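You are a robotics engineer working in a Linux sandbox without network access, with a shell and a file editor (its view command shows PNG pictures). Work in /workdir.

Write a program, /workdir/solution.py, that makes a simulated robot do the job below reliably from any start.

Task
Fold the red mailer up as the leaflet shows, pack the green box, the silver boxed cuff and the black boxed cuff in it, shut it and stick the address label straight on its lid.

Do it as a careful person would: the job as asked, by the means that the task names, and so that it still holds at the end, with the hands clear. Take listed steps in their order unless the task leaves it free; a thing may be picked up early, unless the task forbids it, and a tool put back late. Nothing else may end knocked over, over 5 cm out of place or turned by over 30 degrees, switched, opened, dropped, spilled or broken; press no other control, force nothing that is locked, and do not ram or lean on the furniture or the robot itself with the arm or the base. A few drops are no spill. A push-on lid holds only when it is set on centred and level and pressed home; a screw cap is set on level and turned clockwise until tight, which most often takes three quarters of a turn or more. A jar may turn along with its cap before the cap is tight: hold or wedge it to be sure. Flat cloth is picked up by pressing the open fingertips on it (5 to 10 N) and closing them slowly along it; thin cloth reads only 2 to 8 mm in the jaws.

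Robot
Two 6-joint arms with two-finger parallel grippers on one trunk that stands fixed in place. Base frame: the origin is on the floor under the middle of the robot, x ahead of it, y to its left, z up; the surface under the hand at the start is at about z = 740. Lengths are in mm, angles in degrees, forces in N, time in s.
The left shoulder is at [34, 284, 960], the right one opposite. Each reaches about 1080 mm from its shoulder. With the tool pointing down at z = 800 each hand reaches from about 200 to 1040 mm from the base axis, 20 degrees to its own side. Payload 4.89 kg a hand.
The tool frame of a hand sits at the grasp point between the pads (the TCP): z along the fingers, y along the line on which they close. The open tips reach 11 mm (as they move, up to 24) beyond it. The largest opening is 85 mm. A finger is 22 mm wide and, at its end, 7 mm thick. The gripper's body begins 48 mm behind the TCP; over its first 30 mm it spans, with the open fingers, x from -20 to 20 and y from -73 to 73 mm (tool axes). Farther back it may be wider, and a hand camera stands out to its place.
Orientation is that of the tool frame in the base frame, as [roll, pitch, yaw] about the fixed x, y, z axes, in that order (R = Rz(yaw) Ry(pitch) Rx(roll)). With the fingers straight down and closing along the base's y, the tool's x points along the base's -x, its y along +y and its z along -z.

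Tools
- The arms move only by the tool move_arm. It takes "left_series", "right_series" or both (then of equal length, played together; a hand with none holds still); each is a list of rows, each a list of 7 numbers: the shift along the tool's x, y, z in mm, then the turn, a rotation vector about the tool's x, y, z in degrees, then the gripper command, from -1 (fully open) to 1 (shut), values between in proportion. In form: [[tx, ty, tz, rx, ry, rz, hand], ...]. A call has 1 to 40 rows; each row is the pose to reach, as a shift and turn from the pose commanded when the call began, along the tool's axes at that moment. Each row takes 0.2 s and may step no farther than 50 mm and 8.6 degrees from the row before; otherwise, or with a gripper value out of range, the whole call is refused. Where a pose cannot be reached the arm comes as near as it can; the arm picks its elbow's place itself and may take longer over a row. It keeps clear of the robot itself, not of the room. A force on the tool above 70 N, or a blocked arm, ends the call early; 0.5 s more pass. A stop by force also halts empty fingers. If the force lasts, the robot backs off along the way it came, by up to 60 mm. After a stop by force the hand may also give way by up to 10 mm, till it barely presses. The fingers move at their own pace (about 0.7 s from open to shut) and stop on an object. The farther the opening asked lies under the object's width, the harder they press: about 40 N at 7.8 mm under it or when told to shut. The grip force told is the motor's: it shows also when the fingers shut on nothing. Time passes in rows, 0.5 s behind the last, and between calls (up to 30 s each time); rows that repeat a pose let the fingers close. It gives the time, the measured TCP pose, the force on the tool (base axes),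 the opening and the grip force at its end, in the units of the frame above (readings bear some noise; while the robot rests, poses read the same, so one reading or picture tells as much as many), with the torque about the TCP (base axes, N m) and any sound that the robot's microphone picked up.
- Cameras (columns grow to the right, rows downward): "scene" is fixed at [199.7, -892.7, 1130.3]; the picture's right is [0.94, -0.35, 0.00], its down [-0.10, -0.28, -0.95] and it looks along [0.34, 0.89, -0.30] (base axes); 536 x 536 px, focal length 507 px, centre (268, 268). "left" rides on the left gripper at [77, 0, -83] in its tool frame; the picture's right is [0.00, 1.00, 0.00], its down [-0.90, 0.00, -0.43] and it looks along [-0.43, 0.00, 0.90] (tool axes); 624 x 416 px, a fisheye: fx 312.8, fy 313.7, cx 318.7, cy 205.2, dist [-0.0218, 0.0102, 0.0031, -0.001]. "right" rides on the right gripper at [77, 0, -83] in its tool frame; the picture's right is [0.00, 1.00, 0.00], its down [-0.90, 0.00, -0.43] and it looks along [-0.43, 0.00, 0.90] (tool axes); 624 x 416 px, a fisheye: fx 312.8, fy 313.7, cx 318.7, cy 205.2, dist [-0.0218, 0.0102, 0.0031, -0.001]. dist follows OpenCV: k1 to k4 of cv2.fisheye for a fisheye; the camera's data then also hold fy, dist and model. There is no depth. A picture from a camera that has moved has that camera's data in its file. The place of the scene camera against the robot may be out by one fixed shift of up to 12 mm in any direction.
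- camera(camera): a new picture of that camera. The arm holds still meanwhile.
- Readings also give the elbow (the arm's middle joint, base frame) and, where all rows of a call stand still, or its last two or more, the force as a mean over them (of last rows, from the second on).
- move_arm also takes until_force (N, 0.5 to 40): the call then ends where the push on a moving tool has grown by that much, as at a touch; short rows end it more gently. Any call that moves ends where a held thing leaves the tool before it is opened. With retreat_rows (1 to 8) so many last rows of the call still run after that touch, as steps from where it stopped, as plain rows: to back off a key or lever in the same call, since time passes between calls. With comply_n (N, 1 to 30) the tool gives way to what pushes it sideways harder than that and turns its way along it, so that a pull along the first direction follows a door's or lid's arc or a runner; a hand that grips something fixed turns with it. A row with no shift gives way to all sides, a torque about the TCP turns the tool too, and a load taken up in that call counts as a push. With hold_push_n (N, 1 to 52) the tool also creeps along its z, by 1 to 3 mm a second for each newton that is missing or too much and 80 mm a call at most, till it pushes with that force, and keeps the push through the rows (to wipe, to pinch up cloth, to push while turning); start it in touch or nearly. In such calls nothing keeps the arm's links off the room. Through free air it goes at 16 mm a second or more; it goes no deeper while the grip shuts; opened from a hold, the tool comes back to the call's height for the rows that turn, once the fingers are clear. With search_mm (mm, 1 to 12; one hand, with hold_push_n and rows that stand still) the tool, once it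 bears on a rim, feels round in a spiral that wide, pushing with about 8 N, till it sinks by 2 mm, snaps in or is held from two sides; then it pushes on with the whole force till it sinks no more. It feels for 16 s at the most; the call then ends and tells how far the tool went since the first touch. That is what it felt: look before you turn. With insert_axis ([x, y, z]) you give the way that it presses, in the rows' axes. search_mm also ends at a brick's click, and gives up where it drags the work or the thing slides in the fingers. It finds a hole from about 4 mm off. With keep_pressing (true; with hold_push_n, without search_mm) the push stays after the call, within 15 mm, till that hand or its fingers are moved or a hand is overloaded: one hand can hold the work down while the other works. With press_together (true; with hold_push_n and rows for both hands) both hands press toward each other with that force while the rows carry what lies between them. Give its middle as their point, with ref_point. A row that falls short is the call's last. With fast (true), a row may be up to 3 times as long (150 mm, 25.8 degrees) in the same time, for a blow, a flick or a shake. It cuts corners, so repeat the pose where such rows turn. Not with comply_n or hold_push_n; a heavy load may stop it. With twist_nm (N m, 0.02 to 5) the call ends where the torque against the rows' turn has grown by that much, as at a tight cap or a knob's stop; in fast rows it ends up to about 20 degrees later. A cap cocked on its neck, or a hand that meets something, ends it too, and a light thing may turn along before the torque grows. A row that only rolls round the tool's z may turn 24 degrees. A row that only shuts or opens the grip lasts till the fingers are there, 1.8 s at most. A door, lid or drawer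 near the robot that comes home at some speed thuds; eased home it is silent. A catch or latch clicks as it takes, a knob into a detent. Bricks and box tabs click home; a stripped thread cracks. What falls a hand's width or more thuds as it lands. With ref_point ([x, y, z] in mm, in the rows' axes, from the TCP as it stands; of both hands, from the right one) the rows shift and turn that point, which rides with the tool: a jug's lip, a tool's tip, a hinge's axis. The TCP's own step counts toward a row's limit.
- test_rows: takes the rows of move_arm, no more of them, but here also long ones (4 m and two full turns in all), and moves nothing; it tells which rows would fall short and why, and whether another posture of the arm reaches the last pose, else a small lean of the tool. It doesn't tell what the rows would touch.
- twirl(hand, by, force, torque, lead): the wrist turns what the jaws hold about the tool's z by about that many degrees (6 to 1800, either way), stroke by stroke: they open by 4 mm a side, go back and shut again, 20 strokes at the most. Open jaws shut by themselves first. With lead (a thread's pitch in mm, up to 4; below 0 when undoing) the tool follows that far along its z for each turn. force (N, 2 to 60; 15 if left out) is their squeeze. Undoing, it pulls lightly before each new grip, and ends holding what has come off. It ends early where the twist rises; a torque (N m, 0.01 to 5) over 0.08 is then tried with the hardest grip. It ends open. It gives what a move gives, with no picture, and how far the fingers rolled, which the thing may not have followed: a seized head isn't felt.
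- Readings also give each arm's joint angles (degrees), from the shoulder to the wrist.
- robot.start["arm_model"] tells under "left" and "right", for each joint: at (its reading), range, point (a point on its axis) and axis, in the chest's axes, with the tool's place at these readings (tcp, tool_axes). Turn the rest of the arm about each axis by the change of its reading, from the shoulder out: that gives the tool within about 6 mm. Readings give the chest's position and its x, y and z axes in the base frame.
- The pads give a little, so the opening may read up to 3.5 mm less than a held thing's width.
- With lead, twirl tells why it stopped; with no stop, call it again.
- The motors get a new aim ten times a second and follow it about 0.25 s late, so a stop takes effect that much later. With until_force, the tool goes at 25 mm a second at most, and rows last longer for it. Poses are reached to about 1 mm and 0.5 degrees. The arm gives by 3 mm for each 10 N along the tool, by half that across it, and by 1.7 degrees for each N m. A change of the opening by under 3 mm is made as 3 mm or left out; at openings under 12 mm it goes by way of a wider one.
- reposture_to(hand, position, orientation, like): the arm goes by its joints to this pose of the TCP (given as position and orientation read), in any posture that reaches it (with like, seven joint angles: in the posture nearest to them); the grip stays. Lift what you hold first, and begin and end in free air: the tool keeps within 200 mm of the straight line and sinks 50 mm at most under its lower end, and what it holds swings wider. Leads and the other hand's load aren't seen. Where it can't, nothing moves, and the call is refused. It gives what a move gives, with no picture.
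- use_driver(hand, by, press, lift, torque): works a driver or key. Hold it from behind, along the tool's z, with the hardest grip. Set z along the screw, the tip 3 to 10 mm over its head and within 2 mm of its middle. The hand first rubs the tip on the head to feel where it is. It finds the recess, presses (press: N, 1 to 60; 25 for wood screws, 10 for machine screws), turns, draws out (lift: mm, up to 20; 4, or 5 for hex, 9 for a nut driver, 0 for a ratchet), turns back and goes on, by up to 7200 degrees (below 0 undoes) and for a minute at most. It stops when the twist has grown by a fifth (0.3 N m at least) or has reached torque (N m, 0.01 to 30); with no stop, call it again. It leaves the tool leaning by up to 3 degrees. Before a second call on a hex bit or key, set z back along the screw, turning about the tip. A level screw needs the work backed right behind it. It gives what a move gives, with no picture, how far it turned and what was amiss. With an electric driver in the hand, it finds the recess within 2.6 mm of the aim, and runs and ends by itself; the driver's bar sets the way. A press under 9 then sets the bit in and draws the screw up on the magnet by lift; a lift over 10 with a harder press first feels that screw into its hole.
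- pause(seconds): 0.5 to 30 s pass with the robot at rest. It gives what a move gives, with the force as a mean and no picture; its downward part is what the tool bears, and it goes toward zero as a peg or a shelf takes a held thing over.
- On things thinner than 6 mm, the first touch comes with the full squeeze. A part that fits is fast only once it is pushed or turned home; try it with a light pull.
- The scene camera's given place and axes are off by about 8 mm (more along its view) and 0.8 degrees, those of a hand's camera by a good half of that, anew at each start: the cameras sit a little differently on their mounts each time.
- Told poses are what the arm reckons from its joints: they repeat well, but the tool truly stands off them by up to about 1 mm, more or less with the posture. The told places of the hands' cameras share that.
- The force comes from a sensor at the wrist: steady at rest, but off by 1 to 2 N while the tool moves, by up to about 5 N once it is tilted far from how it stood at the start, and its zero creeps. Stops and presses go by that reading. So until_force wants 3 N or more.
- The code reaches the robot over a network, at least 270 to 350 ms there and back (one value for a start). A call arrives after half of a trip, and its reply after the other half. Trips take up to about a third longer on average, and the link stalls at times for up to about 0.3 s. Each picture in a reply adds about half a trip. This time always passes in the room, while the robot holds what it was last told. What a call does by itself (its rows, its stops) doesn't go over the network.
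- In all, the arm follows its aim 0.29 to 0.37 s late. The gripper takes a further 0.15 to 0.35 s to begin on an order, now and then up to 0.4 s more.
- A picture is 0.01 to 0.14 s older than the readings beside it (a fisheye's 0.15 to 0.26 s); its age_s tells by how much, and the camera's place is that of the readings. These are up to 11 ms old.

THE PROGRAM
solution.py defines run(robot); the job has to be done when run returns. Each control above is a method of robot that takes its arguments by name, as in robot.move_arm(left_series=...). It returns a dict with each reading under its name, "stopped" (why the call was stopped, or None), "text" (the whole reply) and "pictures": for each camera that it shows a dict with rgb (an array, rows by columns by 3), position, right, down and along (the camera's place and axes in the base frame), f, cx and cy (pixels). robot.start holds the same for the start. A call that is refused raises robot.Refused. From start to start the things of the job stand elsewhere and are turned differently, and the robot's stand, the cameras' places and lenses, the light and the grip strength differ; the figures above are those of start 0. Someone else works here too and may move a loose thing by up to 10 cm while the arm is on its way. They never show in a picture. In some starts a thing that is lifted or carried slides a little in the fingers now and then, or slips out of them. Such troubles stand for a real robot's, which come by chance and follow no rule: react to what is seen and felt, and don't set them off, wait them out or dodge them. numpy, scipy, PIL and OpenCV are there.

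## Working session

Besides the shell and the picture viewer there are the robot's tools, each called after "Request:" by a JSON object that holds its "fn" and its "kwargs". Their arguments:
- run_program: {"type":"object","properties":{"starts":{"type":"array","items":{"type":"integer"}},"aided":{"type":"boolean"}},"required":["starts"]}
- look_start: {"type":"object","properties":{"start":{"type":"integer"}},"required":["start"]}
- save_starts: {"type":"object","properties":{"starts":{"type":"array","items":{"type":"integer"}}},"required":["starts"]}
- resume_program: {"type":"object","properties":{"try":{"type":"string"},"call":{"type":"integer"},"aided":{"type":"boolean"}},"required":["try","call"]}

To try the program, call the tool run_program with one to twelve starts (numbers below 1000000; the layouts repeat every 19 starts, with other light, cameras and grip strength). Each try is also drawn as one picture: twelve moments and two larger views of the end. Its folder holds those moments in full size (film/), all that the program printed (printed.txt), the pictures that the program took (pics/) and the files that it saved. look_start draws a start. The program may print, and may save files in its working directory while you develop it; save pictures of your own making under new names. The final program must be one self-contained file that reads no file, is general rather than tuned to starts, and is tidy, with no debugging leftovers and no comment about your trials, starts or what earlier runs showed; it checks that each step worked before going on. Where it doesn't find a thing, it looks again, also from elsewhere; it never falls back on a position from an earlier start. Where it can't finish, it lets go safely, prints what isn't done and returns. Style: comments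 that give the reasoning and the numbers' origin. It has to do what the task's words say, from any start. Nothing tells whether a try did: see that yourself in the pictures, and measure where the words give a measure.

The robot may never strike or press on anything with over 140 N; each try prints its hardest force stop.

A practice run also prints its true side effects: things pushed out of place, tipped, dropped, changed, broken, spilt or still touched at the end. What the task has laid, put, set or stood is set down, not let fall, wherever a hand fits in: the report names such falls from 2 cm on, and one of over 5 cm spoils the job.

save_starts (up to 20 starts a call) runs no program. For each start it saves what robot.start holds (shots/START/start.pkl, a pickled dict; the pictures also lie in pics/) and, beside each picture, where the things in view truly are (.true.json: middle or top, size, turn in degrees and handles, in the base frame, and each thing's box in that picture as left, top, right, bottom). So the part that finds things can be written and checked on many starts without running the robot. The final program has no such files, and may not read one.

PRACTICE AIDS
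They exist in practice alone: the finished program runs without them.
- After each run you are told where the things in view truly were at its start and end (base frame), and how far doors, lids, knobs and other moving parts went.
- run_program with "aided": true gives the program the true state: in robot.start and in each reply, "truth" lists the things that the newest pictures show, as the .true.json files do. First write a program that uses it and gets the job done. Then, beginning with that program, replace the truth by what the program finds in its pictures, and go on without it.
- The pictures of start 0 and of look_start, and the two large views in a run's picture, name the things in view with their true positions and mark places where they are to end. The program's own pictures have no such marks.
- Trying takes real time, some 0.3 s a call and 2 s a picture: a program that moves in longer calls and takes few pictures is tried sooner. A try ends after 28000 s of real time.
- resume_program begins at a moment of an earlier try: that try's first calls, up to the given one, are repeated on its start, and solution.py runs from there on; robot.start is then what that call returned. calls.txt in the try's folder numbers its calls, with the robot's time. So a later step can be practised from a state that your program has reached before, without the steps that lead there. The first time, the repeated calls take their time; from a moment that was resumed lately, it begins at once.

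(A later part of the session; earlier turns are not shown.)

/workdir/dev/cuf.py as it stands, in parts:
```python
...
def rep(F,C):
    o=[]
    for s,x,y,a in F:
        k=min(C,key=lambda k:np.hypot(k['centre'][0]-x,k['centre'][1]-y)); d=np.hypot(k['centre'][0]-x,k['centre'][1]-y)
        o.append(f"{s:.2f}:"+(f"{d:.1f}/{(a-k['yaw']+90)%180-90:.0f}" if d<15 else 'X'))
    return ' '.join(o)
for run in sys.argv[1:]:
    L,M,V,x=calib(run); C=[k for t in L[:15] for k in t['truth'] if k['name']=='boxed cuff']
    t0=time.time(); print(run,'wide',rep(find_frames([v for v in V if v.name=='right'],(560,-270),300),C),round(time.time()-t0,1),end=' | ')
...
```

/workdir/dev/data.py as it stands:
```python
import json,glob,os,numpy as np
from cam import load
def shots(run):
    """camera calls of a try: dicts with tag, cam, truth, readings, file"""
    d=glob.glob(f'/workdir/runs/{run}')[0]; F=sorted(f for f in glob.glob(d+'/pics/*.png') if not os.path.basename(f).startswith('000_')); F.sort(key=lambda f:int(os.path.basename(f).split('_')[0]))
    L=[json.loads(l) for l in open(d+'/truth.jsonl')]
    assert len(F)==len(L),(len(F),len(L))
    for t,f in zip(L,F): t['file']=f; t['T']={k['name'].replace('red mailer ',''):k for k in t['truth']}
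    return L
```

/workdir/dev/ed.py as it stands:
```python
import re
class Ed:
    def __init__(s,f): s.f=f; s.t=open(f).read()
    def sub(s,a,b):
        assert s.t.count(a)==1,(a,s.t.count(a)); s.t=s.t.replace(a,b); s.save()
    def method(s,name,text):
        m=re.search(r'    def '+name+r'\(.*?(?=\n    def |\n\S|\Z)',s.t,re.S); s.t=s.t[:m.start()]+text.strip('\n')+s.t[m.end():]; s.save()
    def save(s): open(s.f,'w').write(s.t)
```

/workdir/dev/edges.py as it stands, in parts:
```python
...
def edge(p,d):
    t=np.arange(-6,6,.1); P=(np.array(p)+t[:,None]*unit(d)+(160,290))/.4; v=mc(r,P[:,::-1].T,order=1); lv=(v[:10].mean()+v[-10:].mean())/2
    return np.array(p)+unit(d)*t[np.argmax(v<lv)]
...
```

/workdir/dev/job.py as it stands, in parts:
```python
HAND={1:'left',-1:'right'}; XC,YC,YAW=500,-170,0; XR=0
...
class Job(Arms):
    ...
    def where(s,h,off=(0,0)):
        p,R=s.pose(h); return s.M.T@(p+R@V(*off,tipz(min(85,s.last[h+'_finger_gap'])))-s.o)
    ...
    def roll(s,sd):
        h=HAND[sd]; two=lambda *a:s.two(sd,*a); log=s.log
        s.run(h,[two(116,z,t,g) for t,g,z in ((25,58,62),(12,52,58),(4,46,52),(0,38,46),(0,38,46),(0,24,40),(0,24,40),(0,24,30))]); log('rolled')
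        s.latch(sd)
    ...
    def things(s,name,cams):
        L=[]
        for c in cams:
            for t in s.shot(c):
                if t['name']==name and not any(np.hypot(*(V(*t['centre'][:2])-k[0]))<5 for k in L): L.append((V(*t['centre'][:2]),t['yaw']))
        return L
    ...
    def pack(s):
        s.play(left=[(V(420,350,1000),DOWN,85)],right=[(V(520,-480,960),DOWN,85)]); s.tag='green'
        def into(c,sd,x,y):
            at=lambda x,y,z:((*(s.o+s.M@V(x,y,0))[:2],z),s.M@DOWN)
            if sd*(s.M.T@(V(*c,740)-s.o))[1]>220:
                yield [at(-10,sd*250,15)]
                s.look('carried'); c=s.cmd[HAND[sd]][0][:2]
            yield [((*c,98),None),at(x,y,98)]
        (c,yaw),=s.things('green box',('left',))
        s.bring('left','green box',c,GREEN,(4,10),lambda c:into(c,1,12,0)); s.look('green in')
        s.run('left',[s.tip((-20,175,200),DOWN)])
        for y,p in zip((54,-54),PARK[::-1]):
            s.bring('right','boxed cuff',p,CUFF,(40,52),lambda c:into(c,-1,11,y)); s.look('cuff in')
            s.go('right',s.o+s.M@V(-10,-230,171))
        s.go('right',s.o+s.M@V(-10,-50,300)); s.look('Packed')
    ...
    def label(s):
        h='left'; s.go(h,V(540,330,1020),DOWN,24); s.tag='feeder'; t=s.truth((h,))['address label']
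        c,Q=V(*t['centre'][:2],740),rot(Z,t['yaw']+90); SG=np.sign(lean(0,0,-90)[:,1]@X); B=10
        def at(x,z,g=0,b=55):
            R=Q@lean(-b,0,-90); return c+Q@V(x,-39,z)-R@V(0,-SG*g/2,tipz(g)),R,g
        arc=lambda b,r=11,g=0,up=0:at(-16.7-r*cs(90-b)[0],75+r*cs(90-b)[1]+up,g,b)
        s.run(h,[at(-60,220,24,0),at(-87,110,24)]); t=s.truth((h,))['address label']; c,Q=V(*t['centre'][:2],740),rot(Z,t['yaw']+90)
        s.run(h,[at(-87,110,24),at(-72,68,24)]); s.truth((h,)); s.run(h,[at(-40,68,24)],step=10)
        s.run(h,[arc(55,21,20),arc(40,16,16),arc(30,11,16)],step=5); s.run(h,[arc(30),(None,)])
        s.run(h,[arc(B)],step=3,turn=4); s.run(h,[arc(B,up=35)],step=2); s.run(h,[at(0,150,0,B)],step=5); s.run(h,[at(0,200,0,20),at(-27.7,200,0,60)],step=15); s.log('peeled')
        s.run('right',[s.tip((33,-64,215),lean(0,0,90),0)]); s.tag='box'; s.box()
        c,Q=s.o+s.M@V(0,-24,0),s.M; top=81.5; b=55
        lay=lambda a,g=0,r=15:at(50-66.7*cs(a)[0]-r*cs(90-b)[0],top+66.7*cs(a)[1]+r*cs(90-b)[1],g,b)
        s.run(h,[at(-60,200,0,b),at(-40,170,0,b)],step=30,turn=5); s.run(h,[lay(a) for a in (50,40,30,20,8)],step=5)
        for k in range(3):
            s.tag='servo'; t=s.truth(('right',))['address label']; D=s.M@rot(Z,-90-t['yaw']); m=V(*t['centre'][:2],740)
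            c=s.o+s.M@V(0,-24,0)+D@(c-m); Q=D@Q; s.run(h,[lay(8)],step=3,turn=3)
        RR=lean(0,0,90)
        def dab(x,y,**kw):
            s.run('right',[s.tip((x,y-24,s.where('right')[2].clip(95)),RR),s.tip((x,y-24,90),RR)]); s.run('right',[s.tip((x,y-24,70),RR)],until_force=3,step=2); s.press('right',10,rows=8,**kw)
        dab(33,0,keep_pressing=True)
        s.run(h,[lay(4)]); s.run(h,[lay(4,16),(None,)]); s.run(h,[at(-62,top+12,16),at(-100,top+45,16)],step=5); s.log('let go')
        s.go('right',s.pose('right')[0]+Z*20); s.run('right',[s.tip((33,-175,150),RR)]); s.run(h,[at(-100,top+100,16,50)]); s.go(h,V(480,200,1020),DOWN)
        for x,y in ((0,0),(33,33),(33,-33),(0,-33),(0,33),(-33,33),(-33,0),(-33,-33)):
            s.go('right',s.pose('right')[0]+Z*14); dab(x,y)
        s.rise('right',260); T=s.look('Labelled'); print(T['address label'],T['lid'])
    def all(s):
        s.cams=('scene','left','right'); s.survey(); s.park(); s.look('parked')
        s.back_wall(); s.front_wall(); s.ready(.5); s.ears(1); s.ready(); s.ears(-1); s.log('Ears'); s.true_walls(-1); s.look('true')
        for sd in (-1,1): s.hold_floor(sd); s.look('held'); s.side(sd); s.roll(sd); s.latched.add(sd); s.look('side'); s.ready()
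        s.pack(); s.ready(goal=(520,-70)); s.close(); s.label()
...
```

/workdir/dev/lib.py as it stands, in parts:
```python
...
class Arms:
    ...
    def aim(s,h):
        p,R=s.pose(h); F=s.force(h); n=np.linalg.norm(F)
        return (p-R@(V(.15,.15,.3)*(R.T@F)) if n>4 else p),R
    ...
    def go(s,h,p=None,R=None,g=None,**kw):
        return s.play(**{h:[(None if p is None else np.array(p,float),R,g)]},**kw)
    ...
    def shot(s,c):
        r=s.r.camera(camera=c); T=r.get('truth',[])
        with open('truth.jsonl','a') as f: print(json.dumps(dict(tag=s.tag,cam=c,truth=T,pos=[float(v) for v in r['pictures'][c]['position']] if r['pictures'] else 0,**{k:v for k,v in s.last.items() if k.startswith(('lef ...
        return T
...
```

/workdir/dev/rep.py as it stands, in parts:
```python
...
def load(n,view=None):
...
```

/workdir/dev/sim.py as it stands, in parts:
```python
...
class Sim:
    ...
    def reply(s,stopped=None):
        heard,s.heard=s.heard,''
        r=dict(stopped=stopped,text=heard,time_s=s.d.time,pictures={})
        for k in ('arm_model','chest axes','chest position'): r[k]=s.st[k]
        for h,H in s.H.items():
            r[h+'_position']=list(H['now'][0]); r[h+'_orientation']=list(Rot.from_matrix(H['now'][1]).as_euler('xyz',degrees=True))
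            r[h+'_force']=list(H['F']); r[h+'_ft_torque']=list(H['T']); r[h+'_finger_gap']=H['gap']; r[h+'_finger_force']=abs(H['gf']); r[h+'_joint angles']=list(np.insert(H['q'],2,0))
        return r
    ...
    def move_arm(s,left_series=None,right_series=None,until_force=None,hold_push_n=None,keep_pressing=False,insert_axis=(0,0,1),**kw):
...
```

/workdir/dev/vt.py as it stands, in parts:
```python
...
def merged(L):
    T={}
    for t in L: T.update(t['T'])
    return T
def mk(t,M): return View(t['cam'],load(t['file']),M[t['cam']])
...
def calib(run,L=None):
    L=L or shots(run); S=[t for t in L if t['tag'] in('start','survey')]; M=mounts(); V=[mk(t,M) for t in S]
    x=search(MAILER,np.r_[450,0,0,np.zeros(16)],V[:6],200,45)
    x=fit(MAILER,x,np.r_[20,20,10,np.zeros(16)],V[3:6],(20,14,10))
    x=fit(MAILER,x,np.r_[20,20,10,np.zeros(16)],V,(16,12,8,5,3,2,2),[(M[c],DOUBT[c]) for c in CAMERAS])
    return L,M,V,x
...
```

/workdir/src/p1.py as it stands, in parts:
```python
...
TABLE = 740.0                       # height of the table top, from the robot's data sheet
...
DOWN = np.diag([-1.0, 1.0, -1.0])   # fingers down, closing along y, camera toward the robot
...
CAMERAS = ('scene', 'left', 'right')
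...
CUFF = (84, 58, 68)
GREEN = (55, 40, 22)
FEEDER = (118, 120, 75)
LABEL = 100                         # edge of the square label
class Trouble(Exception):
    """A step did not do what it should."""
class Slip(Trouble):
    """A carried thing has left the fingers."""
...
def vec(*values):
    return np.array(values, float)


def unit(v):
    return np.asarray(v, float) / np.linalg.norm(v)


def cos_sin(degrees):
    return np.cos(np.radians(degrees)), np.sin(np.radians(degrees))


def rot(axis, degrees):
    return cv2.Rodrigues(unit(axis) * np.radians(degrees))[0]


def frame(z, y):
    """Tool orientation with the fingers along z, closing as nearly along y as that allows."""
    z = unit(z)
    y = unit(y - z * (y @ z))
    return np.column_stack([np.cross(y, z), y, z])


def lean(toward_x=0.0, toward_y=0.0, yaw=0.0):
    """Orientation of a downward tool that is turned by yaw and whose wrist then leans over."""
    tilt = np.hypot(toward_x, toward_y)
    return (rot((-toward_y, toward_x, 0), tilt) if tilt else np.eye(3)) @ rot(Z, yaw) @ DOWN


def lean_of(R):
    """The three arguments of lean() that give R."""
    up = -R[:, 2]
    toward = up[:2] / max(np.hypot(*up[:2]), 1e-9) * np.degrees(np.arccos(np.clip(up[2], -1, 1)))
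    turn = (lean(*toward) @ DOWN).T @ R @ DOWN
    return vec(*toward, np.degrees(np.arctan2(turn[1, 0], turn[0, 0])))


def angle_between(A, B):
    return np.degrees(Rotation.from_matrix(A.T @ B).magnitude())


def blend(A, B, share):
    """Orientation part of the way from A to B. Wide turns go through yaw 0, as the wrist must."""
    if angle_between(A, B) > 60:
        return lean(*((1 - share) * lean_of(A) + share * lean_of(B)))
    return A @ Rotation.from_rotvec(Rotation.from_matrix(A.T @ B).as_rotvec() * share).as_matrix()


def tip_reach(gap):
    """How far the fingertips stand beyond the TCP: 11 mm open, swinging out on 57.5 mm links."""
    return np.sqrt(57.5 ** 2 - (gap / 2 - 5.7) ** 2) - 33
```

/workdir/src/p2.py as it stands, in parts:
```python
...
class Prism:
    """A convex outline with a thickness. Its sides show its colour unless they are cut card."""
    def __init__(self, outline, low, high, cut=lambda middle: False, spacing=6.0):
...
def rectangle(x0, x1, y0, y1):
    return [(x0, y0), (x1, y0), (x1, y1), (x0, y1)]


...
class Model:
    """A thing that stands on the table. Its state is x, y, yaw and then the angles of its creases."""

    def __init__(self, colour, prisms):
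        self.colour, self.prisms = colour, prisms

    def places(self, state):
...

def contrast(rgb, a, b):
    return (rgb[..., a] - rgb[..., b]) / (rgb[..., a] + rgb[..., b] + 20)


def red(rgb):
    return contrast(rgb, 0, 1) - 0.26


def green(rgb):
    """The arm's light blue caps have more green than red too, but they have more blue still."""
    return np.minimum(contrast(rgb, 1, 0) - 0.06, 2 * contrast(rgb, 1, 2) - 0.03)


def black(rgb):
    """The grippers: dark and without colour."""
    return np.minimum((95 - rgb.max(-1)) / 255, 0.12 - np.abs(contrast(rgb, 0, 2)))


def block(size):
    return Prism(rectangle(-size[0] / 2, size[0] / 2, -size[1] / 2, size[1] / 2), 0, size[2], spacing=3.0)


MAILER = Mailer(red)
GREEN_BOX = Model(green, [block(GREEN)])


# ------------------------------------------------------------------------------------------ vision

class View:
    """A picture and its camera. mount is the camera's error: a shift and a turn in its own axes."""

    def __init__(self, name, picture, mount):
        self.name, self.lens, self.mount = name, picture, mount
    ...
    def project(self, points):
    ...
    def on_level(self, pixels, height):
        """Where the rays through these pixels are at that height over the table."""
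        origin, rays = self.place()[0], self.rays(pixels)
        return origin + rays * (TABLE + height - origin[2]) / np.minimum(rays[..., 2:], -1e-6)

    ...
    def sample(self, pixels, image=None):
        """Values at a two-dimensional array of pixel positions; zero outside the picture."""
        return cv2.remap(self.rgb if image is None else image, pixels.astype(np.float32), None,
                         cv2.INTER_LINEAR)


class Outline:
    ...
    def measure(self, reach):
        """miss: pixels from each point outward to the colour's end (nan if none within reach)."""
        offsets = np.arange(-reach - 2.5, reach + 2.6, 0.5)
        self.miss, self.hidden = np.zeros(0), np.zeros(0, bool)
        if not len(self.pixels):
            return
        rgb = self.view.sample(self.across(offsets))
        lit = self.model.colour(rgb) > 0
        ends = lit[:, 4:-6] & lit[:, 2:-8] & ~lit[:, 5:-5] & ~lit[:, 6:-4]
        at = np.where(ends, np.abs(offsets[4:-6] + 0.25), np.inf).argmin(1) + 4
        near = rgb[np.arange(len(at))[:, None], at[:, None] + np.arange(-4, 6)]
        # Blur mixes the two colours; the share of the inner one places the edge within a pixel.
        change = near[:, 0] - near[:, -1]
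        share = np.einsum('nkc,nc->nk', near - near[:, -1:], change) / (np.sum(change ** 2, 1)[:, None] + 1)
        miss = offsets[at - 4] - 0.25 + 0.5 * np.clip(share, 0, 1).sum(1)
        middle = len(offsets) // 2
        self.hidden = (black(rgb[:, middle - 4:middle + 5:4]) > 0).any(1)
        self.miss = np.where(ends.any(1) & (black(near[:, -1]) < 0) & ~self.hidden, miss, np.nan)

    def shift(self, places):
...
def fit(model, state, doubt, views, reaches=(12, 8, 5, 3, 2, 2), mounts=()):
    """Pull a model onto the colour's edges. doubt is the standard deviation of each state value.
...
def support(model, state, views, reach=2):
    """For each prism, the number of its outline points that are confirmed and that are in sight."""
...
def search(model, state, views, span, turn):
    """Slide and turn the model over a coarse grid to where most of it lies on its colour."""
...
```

```bash
cd /workdir/dev; python - <<'E'
from ed import Ed
e=Ed('../src/p2.py')
e.sub('''    """The arm's light blue caps have more green than red too, but they have more blue still."""
    return np.minimum(contrast(rgb, 1, 0) - 0.06, 2 * contrast(rgb, 1, 2) - 0.03)
''','''    """Glare can bleach the box to as much red as green; wood always has more red."""
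    return np.minimum(contrast(rgb, 1, 0) + 0.015, contrast(rgb, 1, 2) - 0.03)


def white(rgb):
    return np.minimum((rgb.min(-1) - 150) / 255, 0.08 - np.abs(contrast(rgb, 0, 2)))
''')
e.sub('''GREEN_BOX = Model(green, [block(GREEN)])
''','''GREEN_BOX = Model(green, [block(GREEN)])
FEEDER_BOX = Model(black, [block(FEEDER)])


def sheet(height):
    """The label lying level at this height."""
    half = LABEL / 2
    return Model(white, [Prism(rectangle(-half, half, -half, half), height - 0.2, height, spacing=3.0)], False)
''')
e.sub('''    def __init__(self, colour, prisms):
        self.colour, self.prisms = colour, prisms
''','''    def __init__(self, colour, prisms, black_hides=True):
        """black_hides: an edge against black is taken for a gripper's and not for the thing's own."""
        self.colour, self.prisms, self.black_hides = colour, prisms, black_hides
''')
e.sub('''        self.miss = np.where(ends.any(1) & (black(near[:, -1]) < 0) & ~self.hidden, miss, np.nan)
''','''        true = ends.any(1)
        if self.model.black_hides:
            true &= (black(near[:, -1]) < 0) & ~self.hidden
        else:
            self.hidden &= ~true
        self.miss = np.where(true, miss, np.nan)
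''')
e.sub('''FEEDER_BOX = Model(black, [block(FEEDER)])
''','')
E
cat >> ../src/p2b.py <<'E'
def find_patches(model, size, height, views, level=0.0):
    """Places where a thing of one colour with a top of that size and height fits the views.

    Gives (share of its outline confirmed, x, y, yaw), the best first.
    """
    found = []
    for view in views:
        mask = cv2.morphologyEx((model.colour(view.rgb) > 0).astype(np.uint8), cv2.MORPH_OPEN, np.ones((2, 2)))
        for contour in cv2.findContours(mask, cv2.RETR_EXTERNAL, cv2.CHAIN_APPROX_NONE)[0]:
            if len(contour) < 40:
                continue
            points = view.on_level(contour[:, 0].astype(float), height)[:, :2].astype(np.float32)
            centre, sides, yaw = cv2.minAreaRect(points)
            if not (0.5 * size[1] < min(sides) and 0.7 * size[0] < max(sides) < 1.3 * size[0] + 20):
                continue
            if any(np.hypot(f[1] - centre[0], f[2] - centre[1]) < 15 and f[0] > 0.8 for f in found):
                continue
            for turn in (0,) if size[0] == size[1] else (0, 45, 90, 135):
                state = fit(model, (*centre, yaw + turn), vec(20, 20, 20), views, (16, 12, 8, 5, 3, 2))
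                confirmed, sight = support(model, state, views, 3)
                found.append((confirmed.sum() / (sight.sum() + 10), *state))
    return sorted(found, reverse=True)


E
cat > grn.py <<'E'
from vt import *
def rep(F,k,per):
    o=[];seen=[]
    for s,x,y,a in F:
        d=np.hypot(k['centre'][0]-x,k['centre'][1]-y); t=(f"{d:.1f}/{(a-k['yaw']+per/2)%per-per/2:.1f}" if d<15 else 'X')
        if len(o)<2 and not(o and d<15 and abs((a-k['yaw']+per/2)%per-per/2)<5): o.append(f"{s:.2f}:"+t)
    return ' '.join(o) or '-'
for run in sys.argv[1:]:
    L,M,V,x=calib(run); T=merged(L[:17]); print(run[4:],end=' ')
    for name,model,size,z,per in (('green box',GREEN_BOX,GREEN,22,180),('address label',sheet(75.3),(100,100),75,90)):
        print('\n  ',rep(find_patches(model,size,z,[v for v in V if v.name=='left']),T[name],per),end=' || ')
        for t in L:
            if t['cam']=='left' and name in t['T'] and t['tag'] in ('survey','cuffs')+(('green','pick') if z==22 else ('feeder',)):
                print(rep(find_patches(model,size,z,[mk(t,M)]),t['T'][name],per),end=' | ')
    print()
E
python grn.py 069_start0 065_start6 069_start8 069_start9 069_start14 065_start1 063_start2 063_start16 064_start12
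```

```text
start0 
   0.82:0.9/-0.7 0.40:9.2/89.7 || - | - | 0.82:0.9/-0.7 0.40:9.2/89.7 | - | 0.74:2.6/2.4 0.38:10.7/-89.2 | 0.87:1.3/0.2 0.39:11.4/-89.7 | 0.86:1.1/-0.3 0.32:8.5/89.4 | 0.86:1.0/-0.0 0.38:9.7/89.8 | 
   0.99:1.4/0.4 || 0.96:1.6/0.3 | - | 0.96:1.4/0.4 | 0.96:1.4/0.3 | 0.96:1.6/0.1 | 0.84:1.4/0.1 | 0.96:2.5/0.3 | 0.94:2.7/0.4 | 
start6 
   0.68:0.9/-0.3 0.38:11.2/-89.5 || 0.86:1.4/-0.3 0.32:11.7/-89.1 | - | 0.40:10.3/-90.0 0.23:8.3/37.0 | - | 0.84:1.6/-0.6 0.27:3.0/66.0 | 0.62:2.1/-3.7 0.17:10.6/89.4 | 0.85:1.9/-0.3 0.20:11.7/-89.5 | 0.81:2.9/-0.3 0.34:12.2/-90.0 | 
   0.97:0.7/-0.4 || 0.96:0.7/-0.4 | - | 0.86:0.9/-0.4 | 0.96:0.9/-0.4 | 0.96:0.6/-0.6 | 0.96:0.6/-0.5 | 0.96:1.2/-0.4 | 0.94:1.1/-0.4 | 
start8 
   0.87:2.4/1.0 0.39:3.0/-68.5 || - | - | 0.84:2.4/1.0 0.42:X | - | 0.88:2.5/1.0 0.86:1.8/-5.3 | 
   0.99:2.3/-0.0 || 0.96:2.2/-0.0 | - | 0.96:2.6/-0.1 | 0.96:2.0/0.0 | 0.96:1.7/-0.1 | 
start9 
   0.69:2.6/-0.4 0.40:3.3/-50.2 || - | - | 0.67:2.6/-0.7 0.29:2.6/-55.1 | - | - | 0.70:2.4/1.8 0.34:12.8/89.7 | 0.68:1.9/-0.2 0.19:7.6/-84.8 | 
   0.99:1.0/-0.5 0.40:X || 0.96:0.6/-0.5 | 0.60:X | 0.96:1.4/-0.4 0.82:X | 0.96:0.6/-0.6 0.54:X | 0.96:0.8/-0.8 0.26:X | 
start14 
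   0.90:2.7/0.3 0.42:5.4/23.9 || - | 0.83:2.6/-0.1 0.40:9.7/89.5 | 0.86:2.9/0.7 0.35:5.3/25.7 | - | 0.78:5.0/-3.3 0.64:10.6/84.6 | 
   0.99:2.6/-0.2 || 0.96:2.7/-0.2 | - | 0.96:2.6/-0.2 | 0.96:3.5/-0.3 | 0.96:3.0/-0.3 | 
start1 
   0.78:3.1/-0.5 0.63:X || 0.70:X 0.69:X | - | 0.45:X 0.43:X | 0.46:X 0.45:X | 0.86:2.4/-0.5 0.75:X | 0.80:2.5/-1.7 0.64:X | 0.86:1.5/-0.1 0.57:X | 0.57:X 0.33:X | 0.78:1.6/-0.6 0.17:12.2/89.3 | 0.27:2.7/0.0 0.07:11.4/89.4 | 0.17:3.7/-89.8 0.03:3.3/45.0 | 
   0.99:2.4/0.5 0.28:X || 0.96:2.4/0.4 0.57:X | 0.93:2.9/0.6 0.51:X | 0.96:1.9/0.5 | 0.94:2.6/-0.3 | 0.96:1.7/0.3 0.80:X | 0.77:X | 0.96:2.4/0.3 | - | 
start2 
   0.93:1.8/0.7 0.30:10.1/-89.4 || 0.83:1.7/0.3 0.28:10.0/-89.8 | - | 0.84:2.2/0.5 0.25:4.1/49.1 | 0.84:2.4/0.7 0.39:2.6/-22.4 | 0.87:0.9/-0.4 0.30:11.4/-88.3 | 0.81:0.9/0.7 0.39:8.9/-88.6 | 0.83:0.8/1.0 0.22:10.3/-89.6 | 0.72:0.5/0.1 0.06:3.1/47.5 | - | 
   0.89:2.0/0.5 || 0.71:1.8/0.3 | - | 0.88:2.1/0.5 | 0.89:3.3/0.5 | 0.96:1.4/0.3 | 
start16 
   0.93:1.0/0.2 0.55:5.5/15.1 || 0.86:1.0/-0.1 0.30:11.0/-89.7 | - | 0.82:0.5/-0.2 0.36:10.8/90.0 | 0.87:1.1/0.6 0.51:2.4/-16.2 | 0.82:2.1/4.5 0.41:4.9/-17.7 | 0.86:0.8/0.1 0.41:7.0/27.1 | 0.87:0.8/0.7 0.36:11.5/-89.4 | 0.77:0.5/0.3 0.21:9.7/-89.7 | - | 
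   0.91:0.9/0.1 || 0.74:0.5/-0.1 | - | 0.96:1.3/0.2 | 0.87:1.3/0.3 | 0.96:1.9/-0.0 | 0.76:0.9/-0.0 | 0.95:3.2/0.1 | 0.93:3.5/0.2 | 
start12 
   0.94:2.4/0.5 0.39:13.0/-89.1 || 0.86:2.0/-0.3 0.36:12.5/-88.4 | - | 0.85:3.1/0.3 0.32:7.8/-70.5 | 0.88:2.3/0.8 0.39:12.9/-89.2 | 0.85:2.1/0.4 0.39:12.6/-88.8 | 0.86:2.2/0.3 0.39:12.2/-89.4 | 0.83:2.0/0.5 0.38:10.8/-89.9 | 0.86:2.8/0.0 0.30:12.4/89.8 | 
   0.99:0.2/0.1 || 0.95:0.6/0.2 | 0.95:0.4/0.1 | 0.96:0.7/0.2 | 0.96:1.3/0.1 | 0.96:0.4/0.1 | 
```

```bash
cd /workdir; for t in pinched squared "back wall" pushed "Front wall" Ears true held free "wall held" "tuck rest" tucked shut; do grep -h "^$t " runs/069_start0/log.txt runs/069_start9/log.txt runs/065_start6/log.txt | cut -d'|' -f1,2 | sed 's/([^)]*)//; s/ [lr]\(iw\|ow\|wt\)=[0-9]*//g' | awk -v t="$t" '(t!="held" || $2>600)' | head -4; done; python - <<'E'
import json,glob,numpy as np
for s in range(19):
    C={}
    for f in glob.glob(f'shots/{s}/pics/*.true.json'):
        for t in json.load(open(f))['things']:
            if 'cuff' in t['name']: C[tuple(t['centre'][:2])]=t['yaw']
    k=list(C); print(s,round(np.hypot(*np.subtract(k[0],k[-1]))),end='; ')
E
```

```text
pinched 121.6 |  rlw=79 
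pinched 210.0 |  bw=82 lfe=80 l=-30 rbe=-38 rlw=1 
pinched 109.6 |  rlw=79 
pinched 209.3 |  bw=81 lfe=80 l=-29 rbe=-32 rlw=2 
squared 125.6 |  rlw=79 
squared 113.5 |  rlw=79 
back wall 156.8 |  lbe=-40 l=-30 rbe=-40 rlw=1 
back wall 143.9 |  lbe=-40 l=-30 rlw=2 
pushed 170.3 |  lbe=-38 rbe=-38 rlw=1 
pushed 382.4 |  bw=92 fw=92 lbe=87 lfe=88 l=-4 rfe=88 rlw=1 tf=1 
pushed 156.2 |  lbe=-32 rbe=-32 rlw=2 
pushed 357.7 |  bw=92 fw=92 lbe=90 lfe=88 l=-4 rfe=87 rlw=2 tf=1 
Front wall 240.9 |  bw=82 fw=93 lbe=-38 lfe=-41 l=-30 rbe=-38 rfe=-41 rlw=1 
Front wall 240.6 |  bw=81 fw=92 lbe=-32 lfe=-40 l=-29 rbe=-32 rfe=-41 rlw=2 
Front wall 230.2 |  bw=81 fw=91 lbe=-31 lfe=-40 l=-29 rbe=-32 rfe=-41 rlw=2 
Ears 365.1 |  bw=70 fw=84 lbe=88 lfe=88 rbe=85 rfe=88 rlw=1 
Ears 341.8 |  bw=69 fw=84 lbe=90 lfe=88 rbe=85 rfe=87 rlw=2 
Ears 337.4 |  bw=71 fw=81 lbe=88 lfe=87 rbe=85 rfe=88 rlw=2 
true 385.7 |  bw=87 fw=92 lbe=87 lfe=88 l=-17 rbe=85 rfe=88 
true 360.8 |  bw=86 fw=92 lbe=90 lfe=88 l=-18 rbe=85 rfe=87 
held 709.2 |  bw=91 l=-2 rbe=90 rlw=1 tf=2 
held 748.8 |  bw=91 fw=90 lfe=90 llw=90 l=-2 rlw=1 tf=2 
held 681.6 |  bw=91 l=-2 rlw=2 tf=1 
held 722.0 |  bw=91 fw=91 lfe=90 llw=94 l=-2 rlw=2 tf=1 
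free 150.0 |  bw=92 lbe=-40 l=-31 rbe=-40 
free 427.2 |  bw=86 fw=92 lbe=87 lfe=88 l=-17 rlw=1 
free 512.5 |  bw=88 fw=91 l=-18 rbe=90 
free 733.9 |  bw=91 fw=90 lfe=90 llw=90 l=-13 rlw=1 tf=1 
wall held 770.1 |  bw=91 fw=90 llw=90 l=-2 rlw=90 tf=2 
wall held 743.8 |  bw=91 fw=91 llw=94 l=-2 rlw=90 tf=2 
tuck rest 788.9 |  bw=91 fw=90 llw=90 l=-11 rfe=90 rlw=90 tf=55 
tucked 792.7 |  bw=91 fw=90 lfe=90 llw=90 l=-11 rlw=90 tf=55 
tucked 767.3 |  bw=91 fw=91 llw=94 l=-11 rlw=90 tf=55 
shut 819.4 |  bw=91 fw=89 lfe=90 llw=90 l=91 rfe=90 rlw=90 tf=89 
shut 795.2 |  bw=91 fw=89 llw=93 l=91 rlw=90 tf=89 
0 207; 1 215; 2 223; 3 167; 4 148; 5 193; 6 247; 7 154; 8 194; 9 253; 10 288; 11 128; 12 194; 13 217; 14 157; 15 193; 16 231; 17 118; 18 281; 
```

```bash
cd /workdir/src; cat > p3.py <<'E'
# -------------------------------------------------------------------------------------------- arms

# A waypoint is (TCP position, orientation, opening); None leaves that part as it is.
STAY = (None, None, None)


def jaws(gap):
    return None, None, gap


class Arms:
    """Turns waypoints in the base frame into the robot's rows, and keeps track of what was asked."""

    def __init__(self, robot):
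        self.robot, self.reply = robot, robot.start
        self.aim = {hand: (*self.felt_aim(hand), min(self.gap(hand), 85)) for hand in HAND.values()}
        self.carrying = None

    def pose(self, hand):
        turn = Rotation.from_euler('xyz', self.reply[f'{hand}_orientation'], degrees=True)
        return vec(*self.reply[f'{hand}_position']), turn.as_matrix()

    def force(self, hand):
        return vec(*self.reply[f'{hand}_force'])

    def gap(self, hand):
        return self.reply[f'{hand}_finger_gap']

    def felt_aim(self, hand):
        """The commanded pose as reckoned from the readings: the arm gives like a spring."""
        (position, R), force = self.pose(hand), self.force(hand)
        if np.linalg.norm(force) > 4:
            position = position - R @ (vec(0.15, 0.15, 0.35) * (R.T @ force))
        return position, R

    def rows(self, hand, waypoints):
        origin, axes, _ = self.aim[hand]
        return [[*((position - origin) @ axes).tolist(),
                 *Rotation.from_matrix(axes.T @ R).as_rotvec(degrees=True).tolist(),
                 float(np.clip(1 - 2 * gap / 85, -1, 1))] for position, R, gap in waypoints]

    def subdivide(self, ways, step, turn):
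        """Cut the hands' ways, leg by leg in time with each other, into steps that fit one row."""
        now, steps = {hand: self.aim[hand] for hand in ways}, {hand: [] for hand in ways}
        for leg in range(max(map(len, ways.values()))):
            goal = {hand: [old if new is None else new for old, new in zip(now[hand], way[min(leg, len(way) - 1)])]
                    for hand, way in ways.items()}
            count = 1
            for hand in ways:
                arc = [blend(now[hand][1], goal[hand][1], k / 8) for k in range(9)]
                count = max(count, np.linalg.norm(goal[hand][0] - now[hand][0]) / step,
                            sum(map(angle_between, arc, arc[1:])) / turn)
            count = int(np.ceil(count - 1e-6))
            for hand in ways:
                (p0, R0, g0), (p1, R1, g1) = now[hand], goal[hand]
                steps[hand] += [(p0 + (p1 - p0) * f, blend(R0, R1, f), g0 + (g1 - g0) * f)
                                for f in np.arange(1, count + 1) / count]
            now = goal
        return steps

    def play(self, ways, step=40, turn=8, **options):
        """Move one hand or both along their waypoints. True if the touch asked for ended it."""
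        steps = self.subdivide(ways, step, turn)
        while any(steps.values()):
            self.reply = self.robot.move_arm(
                **{f'{hand}_series': self.rows(hand, way[:40]) for hand, way in steps.items()}, **options)
            stop = self.reply['stopped'] or ''
            goals = {hand: way[:40][-1] for hand, way in steps.items()}
            for hand, (position, R, gap) in goals.items():
                felt = self.felt_aim(hand)
                astray = np.linalg.norm(self.force(hand)) < 4 and np.linalg.norm(felt[0] - position) > 2
                self.aim[hand] = (*felt, gap) if stop or astray or 'hold_push_n' in options else goals[hand]
            if 'left the tool' in stop:
                if self.carrying:
                    raise Slip(f'the {self.carrying[1]} slipped out')
                # Card that springs off a finger is reported in the same way, and does no harm.
                done = int(re.search(r'row (\d+)', stop)[1]) - 1
                return self.play({hand: way[done:] for hand, way in steps.items()}, step, turn, **options)
            if 'as much as was asked' in stop:
                return True
            if stop:
                raise Trouble(stop)
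            for hand, (position, R, _) in goals.items():
                felt = self.felt_aim(hand)
                short = np.linalg.norm(felt[0] - position) > 14 or angle_between(felt[1], R) > 10
                if short and 'hold_push_n' not in options:
                    self.aim[hand] = (*felt, self.aim[hand][2])
                    raise Trouble(f'the {hand} hand cannot reach its goal')
            steps = {hand: way[40:] for hand, way in steps.items()}
        return False

    def move(self, hand, *waypoints, **options):
        return self.play({hand: waypoints}, **options)

    def rise(self, hand, height):
        position = self.aim[hand][0]
        if position[2] < TABLE + height - 1:
            self.move(hand, (vec(*position[:2], TABLE + height), None, None))

    def press(self, hand, force, direction=-Z, rows=6, **options):
        """Creep along a direction of the base frame until the push has this force."""
        axis = self.aim[hand][1].T @ unit(direction)
        self.move(hand, *[STAY] * rows, hold_push_n=force, insert_axis=axis.tolist(), **options)

    def reaches(self, hand, *waypoints):
        return 'every row is in reach' in self.robot.test_rows(
            **{f'{hand}_series': self.rows(hand, waypoints)})['text']

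    def pinch(self, hand):
        """Shut the jaws on card. One 3 mm layer reads as 1 mm or more, and no card as less."""
        self.move(hand, jaws(0), STAY)
        if not 1 < self.gap(hand) < 6:
            raise Trouble(f'the {hand} hand missed the card')

    def withdraw(self):
        """Put down and let go whatever is held, and draw both hands up out of the work."""
        if self.carrying:
            hand, self.carrying = self.carrying[0], None
            self.move(hand, (vec(*self.aim[hand][0][:2], TABLE), None, None), until_force=4)
        for hand in HAND.values():
            position, R = self.pose(hand)
            if self.gap(hand) > 1:
                self.move(hand, (position, R, min(85, self.gap(hand) + 20)), STAY)
            self.move(hand, (position - 60 * R[:, 2], R, None), step=15)
            self.rise(hand, 220)


E
grep -h "gap=[1-9]\.[0-9]/" /workdir/runs/069_start*/log.txt /workdir/runs/065_start*/log.txt | grep -o "gap=[0-9.]*/[0-9]*" | cut -d/ -f1 | sort | uniq -c | sort -k2 | tr '\n' ' '; grep -h "gap=0\.[0-9]/" /workdir/runs/069_start*/log.txt /workdir/runs/065_start*/log.txt | grep -o "gap=[0-9.]*" | sort | uniq -c | tr '\n' ' '; grep -A60 "^Closed" /workdir/runs/069_start0/log.txt | cut -c1-130 | head -32
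```

```text
     10 gap=2.6      16 gap=2.7      12 gap=2.8      15 gap=2.9       7 gap=3.2      38 gap=3.3       1 gap=3.5       2 gap=3.6       2 gap=4.0       1 gap=4.4       1 gap=4.5       1 gap=4.8       1 gap=5.0       1 gap=5.3       1 gap=5.5       1 gap=6.3       1 gap=7.2       1 gap=7.3       2 gap=7.5      10 gap=9.2       6 gap=9.3       4 gap=9.7     737 gap=0.0      11 gap=0.3      22 gap=0.4 Closed 824.2 | None bw=91 fw=89 lfe=90 liw=87 llw=90 low=90 lwt=92 l=91 riw=85 rlw=90 row=90 rwt=95 tf=89 | F [-0.1 -0.3  0.5] [ 0
  t=828.9 left n=11 err=[ 1.7  0.2 -0.6] F=[ 0.  -0.4  0.6] gap=24.4/0   
  t=833.4 left n=15 err=[ 0.5  0.1 -0.1] F=[ 0.6 -1.6  1.5] gap=24.4/0   
  t=835.5 left n=3 err=[ 0.8 -0.  -0.5] F=[-0.6 -1.8  0.9] gap=24.4/0   
  t=837.7 left n=4 err=[ 0.7  0.1 -0.7] F=[-1.6 -3.   0.9] gap=24.4/1   
  t=840.5 left n=9 err=[ 1.  -0.5 -0.6] F=[-0.1 -1.6  0.7] gap=15.6/0   
  t=842.4 left n=2 err=[ 0.6  0.3 -0.9] F=[-3.2 -1.6  0.8] gap=0.4/32   
  t=844.4 left n=5 err=[ 0.7 -0.4 -0.7] F=[-4.2 -1.3  0.1] gap=0.4/32   
  t=849.1 left n=18 err=[ 1.8 -0.2 -0.9] F=[-0.5 -1.5  0.1] gap=0.4/32   
   resync [ 1.8 -0.2 -0.9]
  t=851.5 left n=7 err=[-0.8  0.4  0.5] F=[-0.6 -0.5  0.1] gap=0.4/32   
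  t=854.2 left n=9 err=[-0.9  0.4  0.7] F=[-0.3 -1.5  1.2] gap=0.4/32   
peeled 854.2 | ([512.0, -77.0, 741.0], -89.0, 0) bw=91 fw=89 liw=87 low=90 lwt=92 l=91 rlw=90 row=90 rwt=95 tf=89 | F [-0.3 -1.5  
  t=858.1 right n=12 err=[-0.8  1.  -2.4] F=[ 0.  -0.9 -0.4] gap=0.0/32   
   resync [-0.8  1.  -2.4]
  t=863.3 left n=16 err=[-2.8  0.5 -0.7] F=[-0.8 -0.2  1. ] gap=0.4/32   
   resync [-2.8  0.5 -0.7]
  t=868.7 left n=22 err=[0.4 0.1 0.6] F=[-0.1 -0.5  0.3] gap=0.4/33   
  t=870.6 left n=2 err=[0.7 0.3 0.7] F=[ 0.  -0.6  0.6] gap=0.4/32   
  t=872.3 left n=1 err=[0.  0.1 0.4] F=[-0.2 -1.3  0.6] gap=0.4/32   
  t=874.0 left n=1 err=[ 0.3 -0.2  0.5] F=[-0.1 -0.6  0.8] gap=0.4/32   
  t=875.9 right n=5 err=[1.1 0.1 0.2] F=[ 0.4 -0.5  0.7] gap=0.0/32   
  t=878.3 right n=10 err=[ 1.  -0.  10.7] F=[0.3 0.2 0.6] gap=0.0/32 ['until_force'] stopped in row 8 (right hand): the force on t
  t=880.9 right n=8 err=[ 0.1  0.1 -0.2] F=[-2.1 -1.4  9.9] gap=0.0/30 ['hold_push_n', 'insert_axis', 'keep_pressing']  
  t=882.1 left n=1 err=[0.4 0.  0.8] F=[-0.7  0.2  0.6] gap=0.4/32   
  t=884.2 left n=2 err=[0.3 0.3 0.6] F=[-0.3 -0.2  1.2] gap=16.1/0   
  t=888.8 left n=18 err=[-0.2 -0.2  0.5] F=[-0.2 -0.3  0.7] gap=16.1/0   
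let go 888.8 | ([512.0, -77.0, 741.0], -89.0, 0) bw=91 fw=89 liw=87 low=90 lwt=92 l=92 rlw=90 row=90 rwt=95 | F [-0.2 -0.3  0.7] [
  t=890.5 right n=1 err=[-1.3 -0.7 -1.8] F=[ 0.1 -0.5 -0.4] gap=0.0/32   
   resync [-1.3 -0.7 -1.8]
  t=892.3 right n=4 err=[ 0.2 -0.4  0.7] F=[ 0.5 -0.4  0.4] gap=0.0/32   
  t=893.7 left n=2 err=[1.  0.6 1. ] F=[ 0.1 -1.   0.7] gap=16.1/0   
```

```bash
cd /workdir/src; cat > p4.py <<'E'
# -------------------------------------------------------------------------------------------- eyes

class Thing:
    """Something to pack: who fetches it, the fingertip heights to grip it at, and its x, y, yaw."""

    def __init__(self, name, hand, size, heights):
        self.name, self.hand, self.size, self.heights = name, hand, size, heights
        self.place = None
        self.shine = 0.0


class Eyes(Arms):
    """Keeps track of the mailer and finds the loose things."""

    def __init__(self, robot):
        super().__init__(robot)
        self.mounts = {camera: np.zeros(6) for camera in CAMERAS}
        self.gains = {}
        self.place = None
        self.angles = dict.fromkeys(MAILER.creases, 0.0)
        self.green = Thing('green box', 'left', GREEN, (4, 10))
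        self.cuffs = [Thing('boxed cuff', 'right', CUFF, (40, 52)) for _ in range(2)]

    @property
    def origin(self):
        return vec(*self.place[:2], TABLE)

    @property
    def axes(self):
        return rot(Z, self.place[2])

    def tip(self, point, R, gap=0, offset=(0, 0)):
        """Waypoint that puts the fingertips' plane, at this offset in it, on a point of the mailer frame."""
        R = self.axes @ R
        return self.origin + self.axes @ vec(*point) - R @ vec(*offset, tip_reach(gap)), R, gap

    def tip_point(self, hand, offset=(0, 0)):
        position, R = self.pose(hand)
        return (position + R @ vec(*offset, tip_reach(min(85, self.gap(hand)))) - self.origin) @ self.axes

    def view(self, camera):
        """A new picture, its colour cast taken out by bringing the table to a set tint."""
        view = View(camera, self.robot.camera(camera=camera)['pictures'][camera], self.mounts[camera])
        table = view.rgb[wood(view.rgb) > 0]
        if camera not in self.gains and len(table) > 20000:
            tint = np.median(table, 0)
            self.gains[camera] = (WOOD_TINT * tint[1] / tint).astype(np.float32)
        view.rgb = view.rgb * self.gains.get(camera, 1)
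        return view

    def survey(self):
        """Find the flat blank, and use its known outline to find how each camera sits on its mount."""
        flat = np.zeros(len(MAILER.creases))
        for _ in range(3):
            views = [self.view(camera) for camera in CAMERAS]
            card = np.vstack([v.on_level(np.argwhere(red(v.rgb) > 0)[:, ::-1], 3) for v in views])
            if len(card) > 2000:
                # The middle of the blank's area lies some 70 mm toward the lid from the floor's.
                state = search(MAILER, np.r_[np.median(card, 0)[:2] - (70, 0), 0, flat], views, 180, 45)
                self.place = state[:3]
                # Turning the hands a quarter each way tells a camera's shift from the blank's.
                for yaw, left, right, height, tilt in ((0, 190, -190, 250, 0), (-90, 100, -230, 220, 0),
                                                       (90, 230, -100, 220, 0), (0, 150, -150, 200, -25)):
                    self.play({hand: [self.tip((70, y, height), lean(tilt, 0, yaw), 85)]
                               for hand, y in (('left', left), ('right', right))})
                    views += [self.view('left'), self.view('right')]
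                doubt = np.r_[20, 20, 10, flat]
                state = fit(MAILER, state, doubt, views[:5], (20, 14, 10))
                # The doubts of the mounts are the errors that the data sheet allows.
                mounts = [(self.mounts[camera], np.repeat((12, 0.8) if camera == 'scene' else (4, 0.5), 3))
                          for camera in CAMERAS]
                state = fit(MAILER, state, doubt, views, (16, 12, 8, 5, 3, 2, 2), mounts)
                self.place = state[:3]
                if all(self.agreement(state, [v for v in views if v.name == camera]) > 0.65 for camera in CAMERAS):
                    return
                for mount in self.mounts.values():
                    mount[:] = 0
            self.play({hand: [(vec(520, side * 200, TABLE + 320), DOWN, 85)] for side, hand in HAND.items()})
        raise Trouble('the flat mailer is not to be seen')

    @staticmethod
    def agreement(state, views):
        confirmed, sight = support(MAILER, state, views)
        return confirmed.sum() / (sight.sum() + 30)

    def settle(self, place, views, creases):
        """Fit the mailer near this place, trying the named creases through their whole range."""
        state = np.r_[place, list(self.angles.values())]
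        doubt = np.r_[8, 8, 3, np.full(len(self.angles), 1.0)]
        for crease in ('back', 'lid'):
            doubt[3 + MAILER.creases.index(crease)] = 3
        state = fit(MAILER, state, doubt, views)
        for crease in creases:
            k = 3 + MAILER.creases.index(crease)

            def merit(angle):
                confirmed, sight = support(MAILER, np.r_[state[:k], angle, state[k + 1:]], views, 3)
                return 2 * confirmed.sum() - sight.sum() - 0.05 * abs(angle - self.angles[crease])

            low, high, step = (-70, 131, 5) if 'ear' in crease else (-48 if crease == 'lid' else -6, 118, 3)
            state[k] = max([state[k], *range(low, high, step)], key=merit)
            doubt[k] = 4
        return fit(MAILER, state, doubt, views, (6, 4, 3, 2, 2)) if creases else state

    def look(self, *creases):
        """Update the mailer's place, and measure the named creases."""
        views = [self.view(camera) for camera in CAMERAS]
        state = self.settle(self.place, views, creases)
        # A true fit has about 0.85 of its outline confirmed; less means it may have been moved.
        if self.agreement(state, views) < 0.72:
            other = self.settle(search(MAILER, state, views, 132, 30)[:3], views, creases)
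            state = max(state, other, key=lambda s: self.agreement(s, views))
            if self.agreement(state, views) < 0.5:
                raise Trouble('the mailer does not look as it should')
        self.place = state[:3]
        self.angles.update({crease: state[3 + MAILER.creases.index(crease)] for crease in creases})

    def check_unmoved(self):
        before = self.place
        self.look()
        if (np.abs(self.place - before) > (12, 12, 4)).any():
            raise Trouble('the mailer has moved')

    def viewpoints(self, hand, near=None):
        """Yield a picture from where the hand is, then from ever more places over its side of the table."""
        yield self.view(hand)
        side = 1 if hand == 'left' else -1
        spots = [] if near is None else [(*near[:2], 0), (near[0] + 60, near[1], 40)]
        spots += [(x, side * y, yaw) for yaw in (0, -60 * side)
                  for x, y in ((540, 300), (400, 330), (700, 330), (560, 500), (480, 120))]
        for x, y, yaw in spots:
            # 310 mm clears both the raised lid and the leaflet.
            spot = vec(x, y, TABLE + 310), lean(yaw=yaw), 85
            if self.reaches(hand, spot):
                self.rise(hand, 310)
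                self.move(hand, spot)
                yield self.view(hand)

    def find(self, thing):
        for view in self.viewpoints(thing.hand, thing.place):
            if thing is self.green:
                places = [vec(*f[1:]) for f in find_patches(GREEN_BOX, GREEN, GREEN[2], view)
                          if f[0] > 0.6 and greenness(view, f[1:]) > 0.04][:1]
            else:
                below = self.pose(thing.hand)[0]
                others = [cuff.place for cuff in self.cuffs if cuff is not thing and cuff.place is not None]
                places = [vec(*f[1:]) for f in find_frames(view, below[:2], max(120, below[2] - TABLE))
                          if f[0] > 0.3 and all(np.linalg.norm(f[1:3] - other[:2]) > 40 for other in others)]
            if places:
                near = places[0] if thing.place is None else thing.place
                thing.place = min(places, key=lambda place: np.linalg.norm(place[:2] - near[:2]))
                thing.shine = shine(view, thing.place, thing.size[2])
                return
        raise Trouble(f'the {thing.name} is not to be seen')

    def find_label(self):
        """The label's x, y and yaw on its feeder. Its x axis points away from the overhanging edge."""
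        for view in self.viewpoints('left'):
            for share, x, y, yaw in find_patches(sheet(FEEDER[2]), (LABEL, LABEL), FEEDER[2], view):
                dark, yaw = max((feeder_share(view, (x, y, a)), a) for a in yaw % 90 + vec(-180, -90, 0, 90))
                if share > 0.75 and dark > 0.75:
                    return vec(x, y, yaw)
        raise Trouble('the label is not to be seen')


E
cat > p2b.py <<'E'
def grid(place, xs, ys, height):
    """Points on a level grid in the axes of a thing at this x, y and yaw."""
    return vec(*place[:2], TABLE + height) + np.stack(np.meshgrid(xs, ys, 0), -1)[:, :, 0] @ rot(Z, place[2]).T


def find_frames(view, centre, span):
    """Look for the gold frame round the top of a cuff's glass case, within span of centre.

    Gives (score, x, y, yaw), the best first. A frame scores 0.5 to 0.8 and other things under 0.2.
    """
    light = cv2.blur(view.rgb[..., 0], (15, 15)) + 20
    image = np.dstack([(view.rgb[..., 1] - view.rgb[..., 2]) / light, black(view.rgb) < 0]).astype(np.float32)

    def scores(place, half, cell):
        steps = np.arange(-int(half / cell), int(half / cell) + 1) * cell
        plane = grid(place, steps, steps, CUFF[2] - 1)
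        yellow, clear = np.moveaxis(view.sample(view.project(plane), image), -1, 0)
        # The bars are 2 mm wide, so their middles lie 1 mm within the case's size.
        long, short, aside = (round(mm / cell) for mm in (CUFF[0] / 2 - 1, CUFF[1] / 2 - 1, 3.5))
        bars = []
        for axis, window, offset in ((0, (2 * long - 3, 1), short), (1, (1, 2 * short - 3), long)):
            # A bar is yellower than both its sides along its whole length.
            ridge = yellow - np.maximum(np.roll(yellow, aside, axis), np.roll(yellow, -aside, axis))
            bar = cv2.blur(np.clip(12 * ridge, -0.5, 1) * clear, window) / (cv2.blur(clear, window) + 0.3)
            bars += [np.roll(bar, offset, axis), np.roll(bar, -offset, axis)]
        # The best bar is left out, so that one strong line, like the table's edge, scores nothing.
        inner = (slice(long + aside, -long - aside),) * 2
        return np.sort(bars, 0)[:3].mean(0)[inner], plane[inner][..., :2]

    peaks = []
    for yaw in range(0, 180, 4):
        score, places = scores((*centre, yaw), span + 46, 1.5)
        top = (score == cv2.dilate(score, np.ones((15, 15), np.uint8))) & (score > 0.12)
        peaks += [(value, *place, yaw) for value, place in zip(score[top], places[top])]
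    found = []
    for _, x, y, yaw in sorted(peaks, reverse=True):
        if len(found) < 4 and all(np.hypot(x - f[1], y - f[2]) > 45 for f in found):
            found.append(max((score.max(), *places.reshape(-1, 2)[score.argmax()], a)
                             for a in range(yaw - 3, yaw + 4) for score, places in [scores((x, y, a), 50, 0.75)]))
    return sorted(found, reverse=True)


def find_patches(model, size, height, view):
    """Places where a thing of one colour, with a top of that size and height, fits the view.

    Gives (share of its outline confirmed, x, y, yaw), the best first.
    """
    found = []
    mask = cv2.morphologyEx((model.colour(view.rgb) > 0).astype(np.uint8), cv2.MORPH_OPEN, np.ones((2, 2)))
    for contour in cv2.findContours(mask, cv2.RETR_EXTERNAL, cv2.CHAIN_APPROX_NONE)[0]:
        points = view.on_level(contour[:, 0].astype(float), height)[:, :2].astype(np.float32)
        centre, sides, yaw = cv2.minAreaRect(points)
        # Side faces make a patch larger than the top, and a finger in front makes it smaller.
        if len(contour) > 40 and 0.5 * size[1] < min(sides) and 0.7 * size[0] < max(sides) < 1.3 * size[0] + 20:
            for turn in (0,) if size[0] == size[1] else (0, 45, 90, 135):
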